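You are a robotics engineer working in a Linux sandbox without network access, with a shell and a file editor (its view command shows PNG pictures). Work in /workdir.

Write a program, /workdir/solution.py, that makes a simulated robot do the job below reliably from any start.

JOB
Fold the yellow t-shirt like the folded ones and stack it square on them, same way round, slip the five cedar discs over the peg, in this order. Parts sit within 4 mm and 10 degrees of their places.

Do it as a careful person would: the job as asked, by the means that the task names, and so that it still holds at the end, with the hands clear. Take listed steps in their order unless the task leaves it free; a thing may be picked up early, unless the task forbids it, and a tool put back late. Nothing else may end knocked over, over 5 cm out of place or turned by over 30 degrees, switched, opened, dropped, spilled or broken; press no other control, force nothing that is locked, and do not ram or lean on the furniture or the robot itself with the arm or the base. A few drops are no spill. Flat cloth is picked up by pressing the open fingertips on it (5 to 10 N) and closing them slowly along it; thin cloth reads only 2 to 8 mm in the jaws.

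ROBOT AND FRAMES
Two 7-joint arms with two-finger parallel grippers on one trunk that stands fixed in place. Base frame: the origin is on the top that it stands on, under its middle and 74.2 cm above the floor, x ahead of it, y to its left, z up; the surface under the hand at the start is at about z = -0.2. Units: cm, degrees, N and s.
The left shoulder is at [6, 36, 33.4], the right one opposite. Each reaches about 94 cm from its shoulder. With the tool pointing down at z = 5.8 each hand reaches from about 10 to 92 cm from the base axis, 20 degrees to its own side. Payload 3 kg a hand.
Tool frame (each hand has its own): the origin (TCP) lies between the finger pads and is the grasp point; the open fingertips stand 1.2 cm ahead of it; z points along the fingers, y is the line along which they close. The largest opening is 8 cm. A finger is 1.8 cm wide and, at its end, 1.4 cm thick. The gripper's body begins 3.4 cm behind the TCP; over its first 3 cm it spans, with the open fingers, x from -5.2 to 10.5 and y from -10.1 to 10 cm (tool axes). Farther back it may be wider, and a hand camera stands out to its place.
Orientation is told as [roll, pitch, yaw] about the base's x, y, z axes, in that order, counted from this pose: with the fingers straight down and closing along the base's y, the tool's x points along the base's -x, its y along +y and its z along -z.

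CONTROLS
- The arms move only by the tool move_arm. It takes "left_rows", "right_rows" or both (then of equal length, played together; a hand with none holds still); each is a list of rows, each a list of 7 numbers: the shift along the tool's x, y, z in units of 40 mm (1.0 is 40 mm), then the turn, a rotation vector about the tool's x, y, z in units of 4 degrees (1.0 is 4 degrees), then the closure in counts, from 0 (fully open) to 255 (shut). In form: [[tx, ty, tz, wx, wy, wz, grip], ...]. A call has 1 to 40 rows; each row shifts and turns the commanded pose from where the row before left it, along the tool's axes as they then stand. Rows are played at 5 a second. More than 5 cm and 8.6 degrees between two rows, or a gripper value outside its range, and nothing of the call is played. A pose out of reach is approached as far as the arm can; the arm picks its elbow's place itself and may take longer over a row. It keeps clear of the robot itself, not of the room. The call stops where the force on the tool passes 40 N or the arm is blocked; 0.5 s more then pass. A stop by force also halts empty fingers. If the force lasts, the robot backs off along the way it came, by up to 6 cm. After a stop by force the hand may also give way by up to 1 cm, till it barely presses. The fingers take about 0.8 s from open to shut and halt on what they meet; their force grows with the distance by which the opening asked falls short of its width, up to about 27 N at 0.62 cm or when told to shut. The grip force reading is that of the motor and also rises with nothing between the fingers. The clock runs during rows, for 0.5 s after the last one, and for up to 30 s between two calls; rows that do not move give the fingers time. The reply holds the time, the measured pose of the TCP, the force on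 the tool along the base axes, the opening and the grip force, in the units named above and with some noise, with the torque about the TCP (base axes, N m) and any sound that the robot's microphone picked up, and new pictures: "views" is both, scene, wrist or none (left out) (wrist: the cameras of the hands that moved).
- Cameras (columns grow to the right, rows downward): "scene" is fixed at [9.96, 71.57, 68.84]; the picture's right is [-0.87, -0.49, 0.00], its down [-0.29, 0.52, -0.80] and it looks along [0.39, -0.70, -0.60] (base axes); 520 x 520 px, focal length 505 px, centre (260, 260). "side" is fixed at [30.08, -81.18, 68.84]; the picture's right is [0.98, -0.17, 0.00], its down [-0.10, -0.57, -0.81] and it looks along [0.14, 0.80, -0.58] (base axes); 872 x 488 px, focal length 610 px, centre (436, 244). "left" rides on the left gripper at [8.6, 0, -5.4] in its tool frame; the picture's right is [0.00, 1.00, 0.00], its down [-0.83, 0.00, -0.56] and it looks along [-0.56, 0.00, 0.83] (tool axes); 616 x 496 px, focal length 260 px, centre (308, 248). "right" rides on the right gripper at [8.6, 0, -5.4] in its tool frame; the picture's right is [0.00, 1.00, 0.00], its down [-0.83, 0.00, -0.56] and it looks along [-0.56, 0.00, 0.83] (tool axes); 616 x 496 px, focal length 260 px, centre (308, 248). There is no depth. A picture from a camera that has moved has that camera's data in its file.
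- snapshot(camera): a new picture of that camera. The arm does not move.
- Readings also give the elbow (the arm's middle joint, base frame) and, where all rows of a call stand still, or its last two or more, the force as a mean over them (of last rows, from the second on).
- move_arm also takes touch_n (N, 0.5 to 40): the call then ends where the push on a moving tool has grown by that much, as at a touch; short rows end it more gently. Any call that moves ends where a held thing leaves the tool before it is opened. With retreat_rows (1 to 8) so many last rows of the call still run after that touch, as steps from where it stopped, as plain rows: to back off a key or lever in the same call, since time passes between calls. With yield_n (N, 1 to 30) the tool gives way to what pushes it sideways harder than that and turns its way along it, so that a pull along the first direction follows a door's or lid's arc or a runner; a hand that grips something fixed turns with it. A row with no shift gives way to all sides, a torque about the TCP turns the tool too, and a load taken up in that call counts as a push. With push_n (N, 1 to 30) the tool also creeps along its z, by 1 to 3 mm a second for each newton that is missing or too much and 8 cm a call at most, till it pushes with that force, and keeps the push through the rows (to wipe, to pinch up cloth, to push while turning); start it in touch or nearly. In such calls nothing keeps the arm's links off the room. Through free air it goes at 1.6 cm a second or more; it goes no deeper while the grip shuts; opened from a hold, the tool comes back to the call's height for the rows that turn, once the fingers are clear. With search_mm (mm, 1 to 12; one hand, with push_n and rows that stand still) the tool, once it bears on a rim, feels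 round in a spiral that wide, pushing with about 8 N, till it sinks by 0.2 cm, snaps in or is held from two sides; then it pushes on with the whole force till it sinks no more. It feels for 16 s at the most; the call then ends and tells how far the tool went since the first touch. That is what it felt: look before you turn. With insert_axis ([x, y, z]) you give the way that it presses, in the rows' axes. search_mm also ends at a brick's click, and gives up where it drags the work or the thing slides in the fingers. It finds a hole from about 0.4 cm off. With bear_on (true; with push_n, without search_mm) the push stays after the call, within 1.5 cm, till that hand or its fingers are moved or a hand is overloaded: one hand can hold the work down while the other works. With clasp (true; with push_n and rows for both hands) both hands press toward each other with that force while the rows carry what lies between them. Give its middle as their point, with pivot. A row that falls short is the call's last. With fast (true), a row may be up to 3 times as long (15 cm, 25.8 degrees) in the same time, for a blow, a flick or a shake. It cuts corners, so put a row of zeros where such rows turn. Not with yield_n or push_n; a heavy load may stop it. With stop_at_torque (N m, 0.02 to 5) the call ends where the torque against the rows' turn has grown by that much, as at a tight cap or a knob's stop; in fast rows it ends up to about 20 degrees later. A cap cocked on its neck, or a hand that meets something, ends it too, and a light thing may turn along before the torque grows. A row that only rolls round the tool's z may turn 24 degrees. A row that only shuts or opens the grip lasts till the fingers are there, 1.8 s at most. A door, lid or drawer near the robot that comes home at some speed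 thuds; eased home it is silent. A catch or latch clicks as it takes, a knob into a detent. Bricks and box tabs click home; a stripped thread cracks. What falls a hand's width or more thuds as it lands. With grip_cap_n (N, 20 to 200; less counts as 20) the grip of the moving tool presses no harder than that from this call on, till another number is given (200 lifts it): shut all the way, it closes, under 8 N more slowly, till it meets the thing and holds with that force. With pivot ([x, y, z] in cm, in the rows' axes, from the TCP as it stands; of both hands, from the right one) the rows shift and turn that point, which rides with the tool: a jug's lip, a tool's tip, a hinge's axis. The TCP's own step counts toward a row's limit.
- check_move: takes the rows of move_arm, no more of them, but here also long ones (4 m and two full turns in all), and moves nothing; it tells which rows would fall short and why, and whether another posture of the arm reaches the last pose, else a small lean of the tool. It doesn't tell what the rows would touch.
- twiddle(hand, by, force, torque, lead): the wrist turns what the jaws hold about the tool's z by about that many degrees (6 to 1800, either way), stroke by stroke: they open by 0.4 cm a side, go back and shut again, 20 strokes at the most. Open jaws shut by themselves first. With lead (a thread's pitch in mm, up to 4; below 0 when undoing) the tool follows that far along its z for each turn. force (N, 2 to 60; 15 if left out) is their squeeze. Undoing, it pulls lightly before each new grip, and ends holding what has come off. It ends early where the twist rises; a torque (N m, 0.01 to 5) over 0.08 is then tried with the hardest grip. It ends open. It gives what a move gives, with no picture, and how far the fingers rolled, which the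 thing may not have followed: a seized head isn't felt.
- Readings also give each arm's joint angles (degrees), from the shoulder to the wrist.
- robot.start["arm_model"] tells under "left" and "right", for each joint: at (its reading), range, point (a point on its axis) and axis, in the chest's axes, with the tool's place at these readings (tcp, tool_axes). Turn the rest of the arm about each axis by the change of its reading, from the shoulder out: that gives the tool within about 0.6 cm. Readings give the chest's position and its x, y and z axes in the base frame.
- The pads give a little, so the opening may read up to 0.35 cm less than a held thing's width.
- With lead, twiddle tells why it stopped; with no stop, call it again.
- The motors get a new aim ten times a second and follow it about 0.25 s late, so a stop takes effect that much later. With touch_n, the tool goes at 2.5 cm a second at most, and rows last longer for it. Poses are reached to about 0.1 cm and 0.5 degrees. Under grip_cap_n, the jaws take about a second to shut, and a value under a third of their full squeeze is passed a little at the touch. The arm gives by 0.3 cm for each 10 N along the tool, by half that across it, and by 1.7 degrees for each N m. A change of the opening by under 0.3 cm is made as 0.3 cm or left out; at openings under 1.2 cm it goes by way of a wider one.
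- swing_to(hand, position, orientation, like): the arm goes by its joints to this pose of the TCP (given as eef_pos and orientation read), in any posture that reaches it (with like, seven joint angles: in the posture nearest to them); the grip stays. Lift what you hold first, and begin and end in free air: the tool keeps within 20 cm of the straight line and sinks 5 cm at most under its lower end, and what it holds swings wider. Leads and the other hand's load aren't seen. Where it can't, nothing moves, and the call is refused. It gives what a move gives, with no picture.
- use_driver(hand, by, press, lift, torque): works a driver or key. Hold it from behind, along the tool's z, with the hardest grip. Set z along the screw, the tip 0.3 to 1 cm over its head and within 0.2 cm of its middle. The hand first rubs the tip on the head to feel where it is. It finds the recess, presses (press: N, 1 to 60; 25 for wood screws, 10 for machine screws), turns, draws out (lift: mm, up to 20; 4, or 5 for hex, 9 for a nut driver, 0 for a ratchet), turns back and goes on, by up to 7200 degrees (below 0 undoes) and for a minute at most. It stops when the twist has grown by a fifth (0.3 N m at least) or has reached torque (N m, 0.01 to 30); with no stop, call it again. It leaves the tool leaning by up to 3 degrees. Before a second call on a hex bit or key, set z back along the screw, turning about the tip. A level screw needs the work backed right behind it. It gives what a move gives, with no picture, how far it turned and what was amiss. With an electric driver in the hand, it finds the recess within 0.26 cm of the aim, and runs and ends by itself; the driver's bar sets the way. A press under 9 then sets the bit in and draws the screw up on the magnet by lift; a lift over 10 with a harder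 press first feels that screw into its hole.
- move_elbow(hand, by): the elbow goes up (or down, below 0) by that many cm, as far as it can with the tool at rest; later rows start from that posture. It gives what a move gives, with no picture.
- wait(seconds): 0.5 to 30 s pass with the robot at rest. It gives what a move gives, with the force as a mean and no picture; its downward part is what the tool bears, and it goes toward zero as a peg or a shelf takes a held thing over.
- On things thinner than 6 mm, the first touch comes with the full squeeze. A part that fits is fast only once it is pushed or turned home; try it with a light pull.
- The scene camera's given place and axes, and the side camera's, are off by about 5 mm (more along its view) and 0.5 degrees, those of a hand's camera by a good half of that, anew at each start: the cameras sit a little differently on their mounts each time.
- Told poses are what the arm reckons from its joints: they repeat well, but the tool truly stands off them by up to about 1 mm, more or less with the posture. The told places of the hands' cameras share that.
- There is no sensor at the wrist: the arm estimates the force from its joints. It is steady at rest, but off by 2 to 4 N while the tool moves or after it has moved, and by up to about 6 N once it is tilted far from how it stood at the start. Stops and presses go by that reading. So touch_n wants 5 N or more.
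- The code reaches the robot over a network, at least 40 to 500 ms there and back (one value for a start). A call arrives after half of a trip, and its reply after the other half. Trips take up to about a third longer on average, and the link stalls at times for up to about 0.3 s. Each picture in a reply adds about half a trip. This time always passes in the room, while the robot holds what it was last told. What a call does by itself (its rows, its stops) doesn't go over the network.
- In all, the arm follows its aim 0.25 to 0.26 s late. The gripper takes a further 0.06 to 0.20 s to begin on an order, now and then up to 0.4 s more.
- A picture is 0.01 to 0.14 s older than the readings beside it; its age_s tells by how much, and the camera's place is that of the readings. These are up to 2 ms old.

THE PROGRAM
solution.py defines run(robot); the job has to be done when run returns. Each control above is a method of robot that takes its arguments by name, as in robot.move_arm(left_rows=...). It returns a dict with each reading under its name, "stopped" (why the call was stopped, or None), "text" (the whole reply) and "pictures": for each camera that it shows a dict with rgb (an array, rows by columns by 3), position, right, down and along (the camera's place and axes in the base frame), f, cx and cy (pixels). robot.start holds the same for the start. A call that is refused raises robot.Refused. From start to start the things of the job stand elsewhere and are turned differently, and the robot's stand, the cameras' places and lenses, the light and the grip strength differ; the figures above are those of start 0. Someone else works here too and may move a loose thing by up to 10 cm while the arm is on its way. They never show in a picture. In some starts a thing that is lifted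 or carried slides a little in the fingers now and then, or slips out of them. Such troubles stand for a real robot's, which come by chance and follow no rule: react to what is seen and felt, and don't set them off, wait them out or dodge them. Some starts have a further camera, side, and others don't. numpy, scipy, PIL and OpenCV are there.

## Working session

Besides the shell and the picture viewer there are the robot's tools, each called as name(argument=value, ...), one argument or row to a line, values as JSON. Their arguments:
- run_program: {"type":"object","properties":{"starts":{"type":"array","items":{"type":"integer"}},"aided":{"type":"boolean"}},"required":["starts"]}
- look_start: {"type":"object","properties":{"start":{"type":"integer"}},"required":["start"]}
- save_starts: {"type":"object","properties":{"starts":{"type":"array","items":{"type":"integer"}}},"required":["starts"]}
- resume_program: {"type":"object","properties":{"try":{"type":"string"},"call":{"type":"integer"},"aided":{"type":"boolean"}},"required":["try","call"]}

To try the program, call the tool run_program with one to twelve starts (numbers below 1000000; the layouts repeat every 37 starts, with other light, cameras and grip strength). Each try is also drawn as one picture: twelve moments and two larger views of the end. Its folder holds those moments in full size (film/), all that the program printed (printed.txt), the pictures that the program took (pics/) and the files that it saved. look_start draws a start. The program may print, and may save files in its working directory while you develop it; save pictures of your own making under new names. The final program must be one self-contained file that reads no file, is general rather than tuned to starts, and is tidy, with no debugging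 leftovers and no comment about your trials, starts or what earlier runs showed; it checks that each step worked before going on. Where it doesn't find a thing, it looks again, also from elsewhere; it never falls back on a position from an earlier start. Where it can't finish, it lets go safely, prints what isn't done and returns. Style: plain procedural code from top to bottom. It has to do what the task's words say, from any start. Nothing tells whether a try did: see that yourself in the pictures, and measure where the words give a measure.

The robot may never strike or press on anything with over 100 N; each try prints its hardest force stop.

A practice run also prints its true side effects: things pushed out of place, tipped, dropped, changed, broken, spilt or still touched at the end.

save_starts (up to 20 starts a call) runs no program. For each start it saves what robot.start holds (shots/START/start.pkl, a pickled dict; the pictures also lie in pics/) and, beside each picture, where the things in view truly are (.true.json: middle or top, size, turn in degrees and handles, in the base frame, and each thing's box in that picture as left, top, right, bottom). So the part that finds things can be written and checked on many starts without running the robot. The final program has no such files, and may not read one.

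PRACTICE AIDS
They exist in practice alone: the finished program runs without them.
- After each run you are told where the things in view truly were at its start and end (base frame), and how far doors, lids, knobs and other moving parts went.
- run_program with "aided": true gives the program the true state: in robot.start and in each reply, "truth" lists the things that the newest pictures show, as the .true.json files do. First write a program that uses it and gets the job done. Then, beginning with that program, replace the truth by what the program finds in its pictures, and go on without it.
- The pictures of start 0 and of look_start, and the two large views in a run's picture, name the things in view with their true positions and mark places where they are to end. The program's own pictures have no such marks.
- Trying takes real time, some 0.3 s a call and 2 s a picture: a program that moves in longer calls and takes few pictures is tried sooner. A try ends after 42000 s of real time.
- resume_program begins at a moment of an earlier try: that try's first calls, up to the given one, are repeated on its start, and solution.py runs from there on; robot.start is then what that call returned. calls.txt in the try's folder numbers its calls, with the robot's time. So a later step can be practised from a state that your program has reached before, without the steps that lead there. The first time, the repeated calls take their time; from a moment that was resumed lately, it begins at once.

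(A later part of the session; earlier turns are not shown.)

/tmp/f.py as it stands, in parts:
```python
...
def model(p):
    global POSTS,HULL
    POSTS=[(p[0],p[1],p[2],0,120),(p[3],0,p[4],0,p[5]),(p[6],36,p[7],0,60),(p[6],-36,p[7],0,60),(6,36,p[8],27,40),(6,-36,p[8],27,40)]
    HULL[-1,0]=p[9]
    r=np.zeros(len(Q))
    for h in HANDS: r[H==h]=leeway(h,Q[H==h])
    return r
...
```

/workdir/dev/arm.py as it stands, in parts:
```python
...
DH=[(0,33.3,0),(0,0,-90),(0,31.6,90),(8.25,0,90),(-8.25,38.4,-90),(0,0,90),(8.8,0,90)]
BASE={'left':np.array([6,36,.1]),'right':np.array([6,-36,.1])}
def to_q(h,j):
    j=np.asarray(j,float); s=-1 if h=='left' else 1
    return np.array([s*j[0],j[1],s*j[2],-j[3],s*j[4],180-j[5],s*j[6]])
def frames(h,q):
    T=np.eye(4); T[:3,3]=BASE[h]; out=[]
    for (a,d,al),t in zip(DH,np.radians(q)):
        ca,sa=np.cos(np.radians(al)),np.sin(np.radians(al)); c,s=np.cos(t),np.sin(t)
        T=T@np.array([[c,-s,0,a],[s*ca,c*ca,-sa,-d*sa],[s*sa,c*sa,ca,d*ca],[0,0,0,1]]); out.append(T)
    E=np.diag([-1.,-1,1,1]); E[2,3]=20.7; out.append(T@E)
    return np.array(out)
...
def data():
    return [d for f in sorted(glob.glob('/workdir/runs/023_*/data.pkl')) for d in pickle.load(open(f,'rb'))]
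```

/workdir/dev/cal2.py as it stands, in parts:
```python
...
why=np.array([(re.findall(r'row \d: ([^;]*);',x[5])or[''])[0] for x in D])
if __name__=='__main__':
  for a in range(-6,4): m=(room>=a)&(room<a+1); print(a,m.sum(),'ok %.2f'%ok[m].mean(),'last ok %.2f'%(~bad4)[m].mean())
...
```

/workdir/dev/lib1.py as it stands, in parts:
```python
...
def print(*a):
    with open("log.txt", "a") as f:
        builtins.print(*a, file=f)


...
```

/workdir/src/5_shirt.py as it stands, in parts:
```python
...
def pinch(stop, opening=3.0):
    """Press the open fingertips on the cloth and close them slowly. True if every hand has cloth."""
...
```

```bash
cd /workdir/dev; cat > tcol.py <<'EOF'
from arm import *
import re,collections
D=data()
# frame index (0..6 links, 7 tool), x,y,z, r
B=np.array([(0,0,-7,0,6),(0,0,0,-12,6.5),(0,0,0,-22,7),(1,0,0,7,6),(1,0,0,0,6),(1,0,-10,2,6),(1,0,-17,0,5.7),(2,0,0,-8,6),(2,8.25,5.5,0,5.5),(3,0,0,5.5,5.5),(3,-8.25,8,0,5.8),
(4,0,0,-23,5.6),(4,0,5,-17,4.2),(4,0,8.5,-10,3.2),(4,0,8,0,5),(4,0,0,0,5),(5,8.8,3.5,0,4.6),(5,8.8,-2,0,4.6),(6,0,0,8,4.6),
(7,0,6.8,-7,3.6),(7,0,-6.8,-7,3.6),(7,0,0,-7,3.6),(7,7.6,0,-6.5,3.2),(7,0,0,-1,2.8)])
def balls(h,j):
    F=frames(h,to_q(h,j))[B[:,0].astype(int)]; return np.einsum('nij,nj->ni',F[:,:3,:3],B[:,1:4])+F[:,:3,3]
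if __name__=='__main__':
  out=collections.defaultdict(list)
  for d in D:
    L,R=[balls(h,d['after'][h]) for h in BASE]
    M=np.linalg.norm(L[:,None]-R,axis=2)-B[:,4,None]-B[:,4]
    k='stop' if d['stopped'] else 'other' if 'meet the other' in d['text'] else 'free' if 'out of' not in d['text'] else 'x'
    out[k].append((round(float(M.min()),1),*map(int,np.unravel_index(M.argmin(),M.shape))))
  for k in ('other','stop'): print(k,str(sorted(out[k])).replace(' ',''))
  print('free',str(sorted(out['free'])[:50]).replace(' ',''))
  for d in D:
    for h in re.findall(r"(left|right) hand out of reach[^\n]*?\(row \d+: the arm would meet the robot's",d['text']):
        P=balls(h,d['after'][h]); pole=np.hypot(P[:,0]+1,P[:,1])-B[:,4]
        M=np.linalg.norm(P[:7,None]-P[11:],axis=2)-B[:7,4,None]-B[11:,4]
        print(h[0],np.round(to_q(h,d['after'][h])).astype(int).tolist(),'pole %.0f'%pole.min(),P[pole.argmin()].round().astype(int).tolist() if pole.min()<12 else '','self %.0f'%M.min(),*(np.unravel_index(M.argmin(),M.shape)+np.array([0,11]) if M.min()<5 else ''))
EOF
python tcol.py
```

```text
other [(-2.7,14,14),(-2.2,20,20),(-1.6,14,14),(-1.2,16,13),(-0.1,16,8),(-0.1,20,20),(0.0,16,14),(0.1,15,16),(0.1,16,12),(0.1,16,14),(0.1,16,16),(0.1,17,14),(0.2,16,13),(0.3,16,14),(0.3,17,14),(0.4,16,14),(0.4,16,14),(0.4,17,14),(0.5,16,14),(0.5,17,14),(0.5,18,18),(0.6,17,14),(0.7,16,14),(0.7,17,14),(0.7,17,14),(0.8,16,14),(0.9,16,8),(0.9,16,12),(0.9,16,12),(0.9,17,14),(0.9,17,14),(1.0,16,12),(1.0,17,14),(1.0,23,23),(1.1,16,13),(1.1,17,14),(1.1,21,20),(1.2,16,14),(1.2,20,20),(1.3,16,8),(1.3,16,14),(1.3,17,14),(1.4,17,14),(1.4,20,3),(1.5,17,14),(1.6,16,8),(1.6,16,14),(1.6,17,14),(1.6,20,3),(1.7,16,12),(1.8,17,14),(1.9,16,14),(1.9,23,23),(2.1,16,14),(2.1,17,14),(2.2,17,14),(2.2,20,3),(2.3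,17,14),(2.3,20,3),(2.4,16,14),(2.5,5,14),(2.5,16,8),(2.6,18,3),(2.6,21,20),(2.6,21,20),(2.8,17,3),(2.8,23,23),(3.0,23,23),(3.1,23,23),(3.3,12,16),(3.4,16,3),(3.5,9,16),(4.0,11,16),(4.0,16,14),(4.1,16,8),(4.3,17,8),(4.5,17,14),(6.4,11,8),(7.5,16,8),(8.0,15,17),(8.0,15,17)]
stop [(-5.0,14,14),(-0.2,20,20),(0.1,20,20),(0.2,15,16),(0.4,19,19),(0.4,20,21),(0.9,23,23),(1.0,23,23),(1.2,16,14),(1.2,17,14),(1.3,23,23),(1.4,16,14),(1.4,23,23),(1.5,23,23),(2.0,23,23),(2.2,16,14),(2.2,23,23),(2.5,20,21),(2.5,23,23),(2.5,23,23),(2.6,23,23),(2.7,23,23),(2.8,23,23),(3.1,23,23),(3.4,23,23),(3.5,23,23),(5.1,0,19),(6.5,20,20),(8.3,9,19)]
free [(-5.3,14,14),(-4.5,14,14),(-3.5,14,14),(-2.8,14,14),(-2.1,14,14),(-1.2,14,14),(-1.2,14,14),(-1.2,20,20),(-0.9,14,14),(-0.4,16,14),(-0.1,14,14),(-0.0,16,13),(0.2,14,14),(0.3,16,14),(0.3,16,14),(0.4,16,8),(0.4,16,12),(0.4,16,13),(0.5,16,8),(0.5,23,19),(0.6,16,8),(0.6,16,12),(0.6,17,14),(0.7,17,14),(0.7,17,14),(0.8,16,8),(0.8,16,14),(0.9,14,14),(0.9,16,8),(0.9,19,19),(0.9,20,1),(1.0,16,8),(1.0,16,12),(1.0,23,23),(1.1,23,23),(1.2,20,3),(1.2,21,20),(1.2,23,23),(1.3,14,14),(1.3,16,13),(1.3,16,14),(1.4,16,14),(1.4,23,23),(1.5,14,14),(1.5,16,16),(1.6,12,16),(1.6,16,13),(1.6,21,19),(1.7,9,16),(1.7,16,13)]
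r [25, -98, -38, -174, -45, 74, -8] pole 24  self 0 0 22
l [-143, -9, 55, -157, -3, 145, -48] pole -0 [0, 3, 22] self 11
r [-23, -87, 37, -174, 32, 87, -83] pole 13  self 0 3 19
r [-44, -75, 61, -174, 72, 93, -151] pole 5 [1, -10, 48] self 5 3 15
r [-44, -75, 61, -174, 72, 93, -151] pole 5 [1, -10, 48] self 5 3 15
r [46, -87, -56, -174, -56, 90, 15] pole 25  self 2 0 13
r [46, -87, -56, -174, -56, 90, 15] pole 25  self 2 0 13
r [-50, -96, 2, -173, 0, 83, -77] pole 7 [-10, -8, 38] self 1 4 19
r [-50, -96, 2, -172, 0, 83, -76] pole 7 [-11, -8, 38] self 1 4 19
r [-50, -96, 2, -172, 0, 83, -76] pole 7 [-10, -8, 38] self 1 4 19
r [13, 46, 85, -134, -66, 103, 118] pole -3 [1, 0, 37] self 16
r [93, -99, 10, -169, -15, 67, 44] pole 19  self 0 4 22
r [93, -99, 10, -169, -15, 67, 44] pole 19  self 0 4 22
r [93, -99, 10, -169, -15, 67, 44] pole 19  self 0 4 22
r [42, -19, -36, -174, -71, 170, -14] pole 25  self 2 0 13
r [-6, -76, -71, -174, -55, 91, -76] pole 24  self 1 0 13
r [-6, -76, -71, -174, -55, 92, -76] pole 24  self 1 0 13
r [-6, -76, -71, -174, -55, 92, -76] pole 24  self 1 0 13
r [-67, -83, 53, -173, 57, 101, -84] pole -0 [3, -3, 38] self 6
l [-164, 85, 123, -147, -66, 82, 53] pole 8 [-10, 11, 48] self 12
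l [-29, -54, -62, -164, -64, 113, -46] pole 0 [0, 3, 28] self 4 0 13
l [-30, -54, -62, -164, -64, 113, -46] pole 0 [0, 3, 28] self 4 0 13
r [-52, -61, 73, -174, 78, 104, -116] pole 2 [-4, -7, 46] self 4 3 15
r [-32, -87, 79, -168, 67, 79, -60] pole 3 [-6, -8, 38] self 5
r [41, -90, -46, -174, -55, 78, 5] pole 25  self 1 0 22
r [23, -96, -43, -171, -47, 74, -19] pole 24  self 1 0 19
r [31, -95, -42, -174, -49, 77, -3] pole 24  self 1 0 22
r [-47, -80, 27, -174, 22, 88, -80] pole 6 [-9, -8, 44] self 1 3 19
l [-160, -7, 74, -149, -3, 164, -36] pole 4 [3, -6, 25] self 13
r [80, -40, -51, -174, -65, 156, 49] pole 21  self 2 0 13
r [-44, -87, 46, -174, 57, 96, -109] pole 5 [-2, -10, 47] self 4 3 19
r [-28, -63, 68, -127, 64, 106, 25] pole -1 [-2, -5, 55] self 17
r [-50, -71, 40, -174, 43, 103, -92] pole 3 [-5, -8, 46] self 4 3 19
r [-45, -68, 57, -174, 47, 88, -146] pole 5 [-8, -8, 45] self 3 3 19
r [-45, -68, 57, -174, 47, 88, -146] pole 5 [-8, -8, 45] self 3 3 19
r [-12, -87, 31, -174, 40, 82, -42] pole 15  self -0 3 22
r [-12, -87, 30, -174, 40, 82, -42] pole 15  self -0 3 22
r [-139, 66, 112, -174, -48, 106, -110] pole 25  self 2 3 14
l [-36, -54, -77, -164, -58, 125, -57] pole -1 [-1, 4, 40] self 4 0 13
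r [51, -91, -54, -174, -63, 85, 22] pole 26  self 2 0 13
l [-55, -72, -57, -169, -43, 113, -50] pole -2 [-1, 2, 33] self 6
r [22, -76, 73, -166, 87, 105, 25] pole 0 [-2, -5, 42] self 8
r [26, -50, -67, -174, -56, 117, -68] pole 24  self 1 0 13
r [-58, 32, 137, -171, -59, 140, 78] pole 0 [3, -1, 23] self 4 3 13
r [-64, 38, 132, -174, -62, 138, 66] pole 4 [6, -4, 23] self 2 3 13
r [-68, -82, 37, -174, 39, 91, -102] pole 0 [3, -4, 41] self 1 3 19
l [44, -78, -68, -174, -77, 80, 127] pole 3 [1, 9, 45] self -2 0 13
l [44, -77, -68, -174, -77, 80, 127] pole 3 [1, 9, 45] self -2 0 13
l [-149, -6, 54, -166, -21, 180, -84] pole 1 [-3, -3, 21] self 7
l [-149, -6, 54, -166, -21, 179, -84] pole 0 [-3, -3, 21] self 7
l [-148, -6, 53, -166, -20, 179, -84] pole 0 [-3, -3, 21] self 7
r [-36, -91, 70, -174, 70, 75, -94] pole 3 [-4, -8, 39] self 4 3 15
r [24, -85, -33, -174, -39, 85, -5] pole 24  self 1 0 22
r [36, -90, -46, -174, -50, 91, 12] pole 25  self 2 0 22
l [-53, -44, -38, -170, -56, 122, -7] pole -1 [2, 1, 30] self 6
```

```bash
cd /workdir
cp -r src src_v1; cat dev/tplan.py; cat src/6_discs.py
```

```text
# offline: synthetic world for each layout, walk through the ideal sequence of lays
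import sys,glob,time,pickle
exec(''.join(open(f).read() for f in sorted(glob.glob('src/*.py'))))
LAY=pickle.load(open('dev/lay.pkl','rb'))
def synth(s):
    wb=LAY[s]['washing board']; T=frame_at(wb['centre'][:2],wb['yaw']-90); c=into(T,CELLS)
    box=lambda x0,x1,y0,y1:(c[...,0]>x0)&(c[...,0]<x1)&(c[...,1]>y0)&(c[...,1]<y1)
    things=box(-17.5,17.5,-11.5,11.5)|box(-27,-20,-21.5,11)|box(0,21,16,38); stack=box(-8,16.3,-10.6,9.6)
    bare=~things
    for x,y,radius,foot,top in POSTS: bare &= (CELLS[..., 0] > x + min(radius, 9)) | (abs(CELLS[..., 1] - y) > radius)
    on=np.minimum(21.5-c[...,0],c[...,1]+73)
    world.update(table_z=0,on_table=on,free=np.minimum(on,depth_in(bare)),obstacles=dict(low=(depth_in(things),3.),pile=(depth_in(stack),5.)),work=frame_at(out_of(T,(1.5,-41.5)),wb['yaw']-90),pile=dict(frame=frame_at(out_of(T,(4.2,-.5)),wb['yaw']-89),size=np.array([22.9,18.9])))
    return T
if __name__=='__main__':
  for s in map(int,sys.argv[1:]):
    T=synth(s); t=time.time(); out=[]
    for step,held,face in [('diagonal',[side_of('hem',1),side_of('sleeve',-1)],0),('diagonal',[side_of('sleeve',-1),side_of('hem',1)],0),('edge',[side_of('hem',1),side_of('shoulder',1)],1),('edge',[side_of('hem',1),side_of('shoulder',1)],-1),('crease',crease_ends(1),1),('crease',crease_ends(-1),1)]:
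        side=int(np.sign(held[0][0])) if step=='crease' else 1
        p=plan_lay(np.array(held),face,lambda l:later_cost(step,side,l)); f=p['frame']
        out.append('%s %3d %s h%d %s r%+d'%(step[0],p['cost'],into(T,f[0]).round().astype(int),heading(f[1]),'FN' if f[2]@T[1]>0 else 'NF',p['run']-p['drop']))
    pile=world['pile']['frame']; frame = np.array([out_of(pile, (10.5, 0.3)), pile[2], -pile[1]])
    print(s,' | '.join(out),'pile %.1f %.1f'%(lay_stop(frame,15.5,0,7.6,18)[1],lay_stop(frame,15.5,24,32,0)[1]),'%.0fs'%(time.time()-t))


# ---------------------------------------------------------------- the discs

def make_way_for(hand):
    other = HANDS[hand == "left"]
    azimuth = -100 * np.sign(MID_YAW[other])
    aside = place(other, SHOULDER[other][:2] + 34 * unit(azimuth), 36, azimuth)
    if not is_at(other, aside):
        swing(other, aside)


def locate_peg():
    """Find the peg as the right hand reckons it, from two views half a turn apart."""
    make_way_for("right")
    yaws, peg, seen = np.arange(0, 180, 15), world["peg"], []
    yaw = yaws[np.argmax(np.minimum(*[leeway("right", eye_pose("right", peg, 27, yaws + turn, 34.2)) for turn in (0, 180)]))]
    for turn in (0, 180):
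        swing("right", eye_pose("right", peg, 27, yaw + turn, 34.2))
        for _ in range(4):
            look_from({"right": eye_pose("right", peg, 27, yaw + turn, 34.2)})
            aim, peg = peg, find_peg(picture("right"), peg, 5)
            if peg is None:
                return False
            if length(peg - aim) < 0.4:
                break
        seen.append(peg)
    world["peg"] = np.mean(seen, axis=0)
    return True


def view_of(spot):
    """The right hand's picture from straight above a spot."""
    make_way_for("right")
    poses = eye_pose("right", spot, 38, heading(world["work"][1]) + np.array([0, 30, -30, 60, -60, 90, -90, 130, 180]))
    grip(["right"], [8])
    swing("right", poses[np.argmax(np.minimum(leeway("right", poses), 3))])
    return picture("right")


def loose_discs(pic, on_rim):
    for spots in [False, True] if on_rim else [False]:
        discs = [disc for disc in find_discs(pic, 2.2, spots) if length(disc - world["peg"][:2]) > 2.4
                 and length(disc - pic["position"][:2]) < 28 and sample(world["obstacles"]["pile"][0], disc) < -1]
        if discs:
            break
    return discs


def look_for_discs(everywhere):
    """Locate the peg anew if it has moved, and find the discs that lie loose round it or farther off."""
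    pic = view_of(world["peg"])
    peg = find_peg(pic, world["peg"], 12)
    if peg is not None and length(peg - world["peg_from_above"]) > 0.2:
        world["peg"] = peg
        locate_peg()
        pic = view_of(world["peg"])
        peg = find_peg(pic, world["peg"], 2)
        world["peg_from_above"] = world["peg"] if peg is None else peg
    discs = [disc + (world["peg"] - world["peg_from_above"])[:2] for disc in loose_discs(pic, everywhere)]
    around = frame_at(world["peg"][:2], heading(world["work"][1]))
    for offset in [(-5, -25), (-5, 18), (18, -24), (18, 10), (5, -50), (-16, -14)]:
        if everywhere and not discs:
            discs = loose_discs(view_of(out_of(around, offset)), True)
    return discs


def stood_off(q, by):
    """A pose shifted the way that the hand leans."""
    return q + np.r_[by * min(length(q[4:]) / 20, 1) * unit(heading(q[4:])), 0, 0, 0, 0]


def way_down(q):
    """Stops from high over a disc down to it: along the fingers, and more steeply at the end."""
    return [raised(backed(q, 13 / np.cos(np.radians(length(q[4:])))), 2.5), raised(backed(q, 1.2), 1.4), q]


def shortfall(hand, way):
    return world["robot"].check_move(**{hand + "_rows": rows_through(hand, np.array(way))})["text"]


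def plan_grasp(discs, failed):
    """A hand and a pose for picking up one of the discs, with the fingers and the hand clear of all else."""
    yaw, lean = (g.ravel() for g in np.meshgrid(np.arange(0, 360, 6), (0, 12, -12, 24, -19, -24, -28, 35, 44)))
    choices = []
    for index, disc in enumerate(discs):
        others = np.array([np.r_[other, world["table_z"] + 1.6] for other in discs if other is not disc] + [(0, 0, -50)])
        for hand in HANDS:
            poses = place(hand, disc, world["table_z"] + 1.6, yaw, lean[:, None] * unit(yaw))
            lowest = (HULL @ np.swapaxes(tool_axes(poses), -1, -2))[..., 2].min(-1) + 1.6
            crowded = np.maximum(0, DISC_RADIUS + 1 - clearance(poses, others, 5.6))
            costs = (3 * strain(leeway(hand, poses) + 0.5) + 25 * crowded ** 2 + 1000 * (lowest < 0.3)
                     + abs(lean) / 8 + 5 * (hand == "left") + 2 * index)
            for _, missed in filter(lambda grasp: grasp[0] == hand and length(grasp[1][:2] - disc) < 1.5, failed):
                costs += 15 + 60 * (length(wrap(poses[:, 3:] - missed[3:])) < 25)
            choices += [(costs[i], hand, poses[i]) for i in np.argsort(costs)[:30] if costs[i] < 250]
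    for _, hand, q in sorted(choices, key=lambda choice: choice[0]):
        make_way_for(hand)
        if "no clear posture" not in shortfall(hand, way_down(stood_off(q, 1.3))[::2]):
            return hand, q
    return None


def has_disc(hand):
    return world["gap"][hand] == 0 and reading(hand, "finger_gap") > 0.85 * DISC_HEIGHT


def come_over_disc(hand, q, top):
    """Come over a disc and look once more. Gives the pose put right (None if the disc is gone), and whether its hole shows."""
    grip([hand], [8])
    if swing(hand, way_down(q)[0]):
        pic = picture(hand)
        for on_rim in (False, True):
            for disc in find_discs(pic, top - 0.6 * on_rim, on_rim):
                if length(disc - q[:2]) < 2.4:
                    return np.r_[disc, q[2:]], not on_rim
    return None, False


def lower_to_disc(hand, q, opening):
    """Lower the fingers until they touch or are at the pose. Gives the fingertips' height over the table."""
    if go(*[{hand: stop} for stop in way_down(q)[:-1]], speed=12, gap=opening) and touch_down(hand, q):
        go({hand: raised(pose(hand), 0.1)})
    return pose(hand)[2] - TIP - world["table_z"]


def set_disc_down(hand, spot):
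    """Carry the disc to the bare spot and put it down there, level as it was picked up."""
    now = pose(hand)
    turns = np.arange(-180, 180, 15)
    poses = place(hand, spot, world["table_z"] + 3.2, now[3] + turns, length(now[4:]) * unit(heading(now[4:]) + turns))
    q = poses[np.argmin(strain(leeway(hand, poses) - 3) + abs(poses[:, 3] - now[3]) / 100)]
    go(*[{hand: stop} for stop in way_down(now)[1::-1]], speed=16)
    if has_disc(hand) and swing(hand, raised(q, 14)) and has_disc(hand):
        go({hand: q}, speed=16)
    if has_disc(hand) and touch_down(hand, raised(pose(hand), q[2] - 2.2 - pose(hand)[2])):
        go({hand: raised(pose(hand), 0.15)})
    held = has_disc(hand)
    let_go([hand], 5.6)
    return held and length(pose(hand)[:2] - spot[:2]) < 7


def fetch_disc(hand, q, spot):
    """Pick a disc up and bring it to the bare spot. Close to the robot, the fingers take it with their front edges."""
    q = come_over_disc(hand, q, 2.2)[0]
    for short in [] if q is None else np.arange(0, 1.7, 0.15):
        if "fall short" not in shortfall(hand, way_down(stood_off(q, short))):
            if lower_to_disc(hand, stood_off(q, short), 5.6) < 1.8:
                grip([hand], [4.5, 0, 0])
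            if has_disc(hand):
                return set_disc_down(hand, spot)
            let_go([hand], 5.6)
            break
    return False


def grip_centred(spot):
    """Take the disc from the bare spot, centring it in the right hand by closing twice, a quarter turn apart.

    A disc that stands on its rim is leant over instead, so that it falls flat."""
    make_way_for("right")
    q, flat = come_over_disc("right", np.r_[spot[:2], world["table_z"] + TIP + 0.2, spot[3:]], DISC_HEIGHT)
    if q is None:
        return False
    if lower_to_disc("right", q, 6.5) < 0.6:
        grip(["right"], [4.5, 4, 0, 5])
        go({"right": pose("right") - (0, 0, 0, 90, 0, 0)}, turn=80)
        grip(["right"], [4, 0, 0])
    now, width = pose("right"), reading("right", "finger_gap")
    if has_disc("right") and flat and abs(width - 2 * DISC_RADIUS) < 0.45:
        return True
    if has_disc("right") and not flat:
        lean = 33 * unit(now[3] + 90) if width < 3.4 else 42 * unit(now[3])
        go({"right": raised(now, 2.5)}, {"right": np.r_[raised(now, 1.9)[:4], lean]}, speed=8)
    let_go(["right"], width + 1.8 if has_disc("right") else 6.5)
    return False


def slip_over_peg(spot):
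    """Bring the held disc over the peg, feel it on, and let it go as far down as the hand gets."""
    peg, now = world["peg"], pose("right")
    on_top = place("right", peg, now[2] + PEG_TOP, heading(peg - SHOULDER["right"]) + 45)
    if go({"right": raised(now, PEG_TOP + 3)}, {"right": raised(on_top, 3)}, {"right": raised(on_top, 1)}):
        for feeling in ({}, {"search_mm": 4}):
            if has_disc("right") and touch_down("right", raised(on_top, -1.2)) and pose("right")[2] > on_top[2] - 0.5:
                grip(["right"], [0] * 8, push_n=7, **feeling)
        for _ in range(3):
            if has_disc("right") and -2 < pose("right")[2] - on_top[2] < -0.5:
                touch_down("right", raised(pose("right"), peg[2] - 2.7 - pose("right")[2]))
    on_peg = has_disc("right") and pose("right")[2] < on_top[2] - 1.8 and length(pose("right")[:2] - peg[:2]) < 1.5
    if has_disc("right") and not on_peg:
        set_disc_down("right", spot)
        locate_peg()
    else:
        let_go(["right"], 5.6)
    return on_peg


def thread_discs():
    """Slip the discs over the peg, one by one. True if all are on it."""
    for name, top in (("low", BOARD_TOP), ("pile", PILE_TOP + 3.5)):
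        world["obstacles"][name] = (world["obstacles"][name][0], top)
    world["peg_from_above"] = world["peg"] + (0, 0, 1)
    spot, failed, count, worked = bare_spot(world["free"]), [], 0, True
    for _ in range(3 * DISCS):
        discs = [] if worked else [disc for disc in loose_discs(view_of(spot), True) if length(disc - spot[:2]) < 12]
        discs += [disc for disc in look_for_discs(count < DISCS and not discs) if all(length(disc - seen) > 2.5 for seen in discs)]
        if not discs:
            break
        discs.sort(key=lambda disc: length(disc - spot[:2]))
        worked = length(discs[0] - spot[:2]) < 1.5
        if not worked:
            grasp = plan_grasp(discs, failed)
            worked = grasp is not None and fetch_disc(*grasp, spot)
            if grasp is not None and not worked:
                failed.append(grasp)
        worked = worked and grip_centred(spot) and slip_over_peg(spot)
        count += worked
    return count >= DISCS and not discs
```

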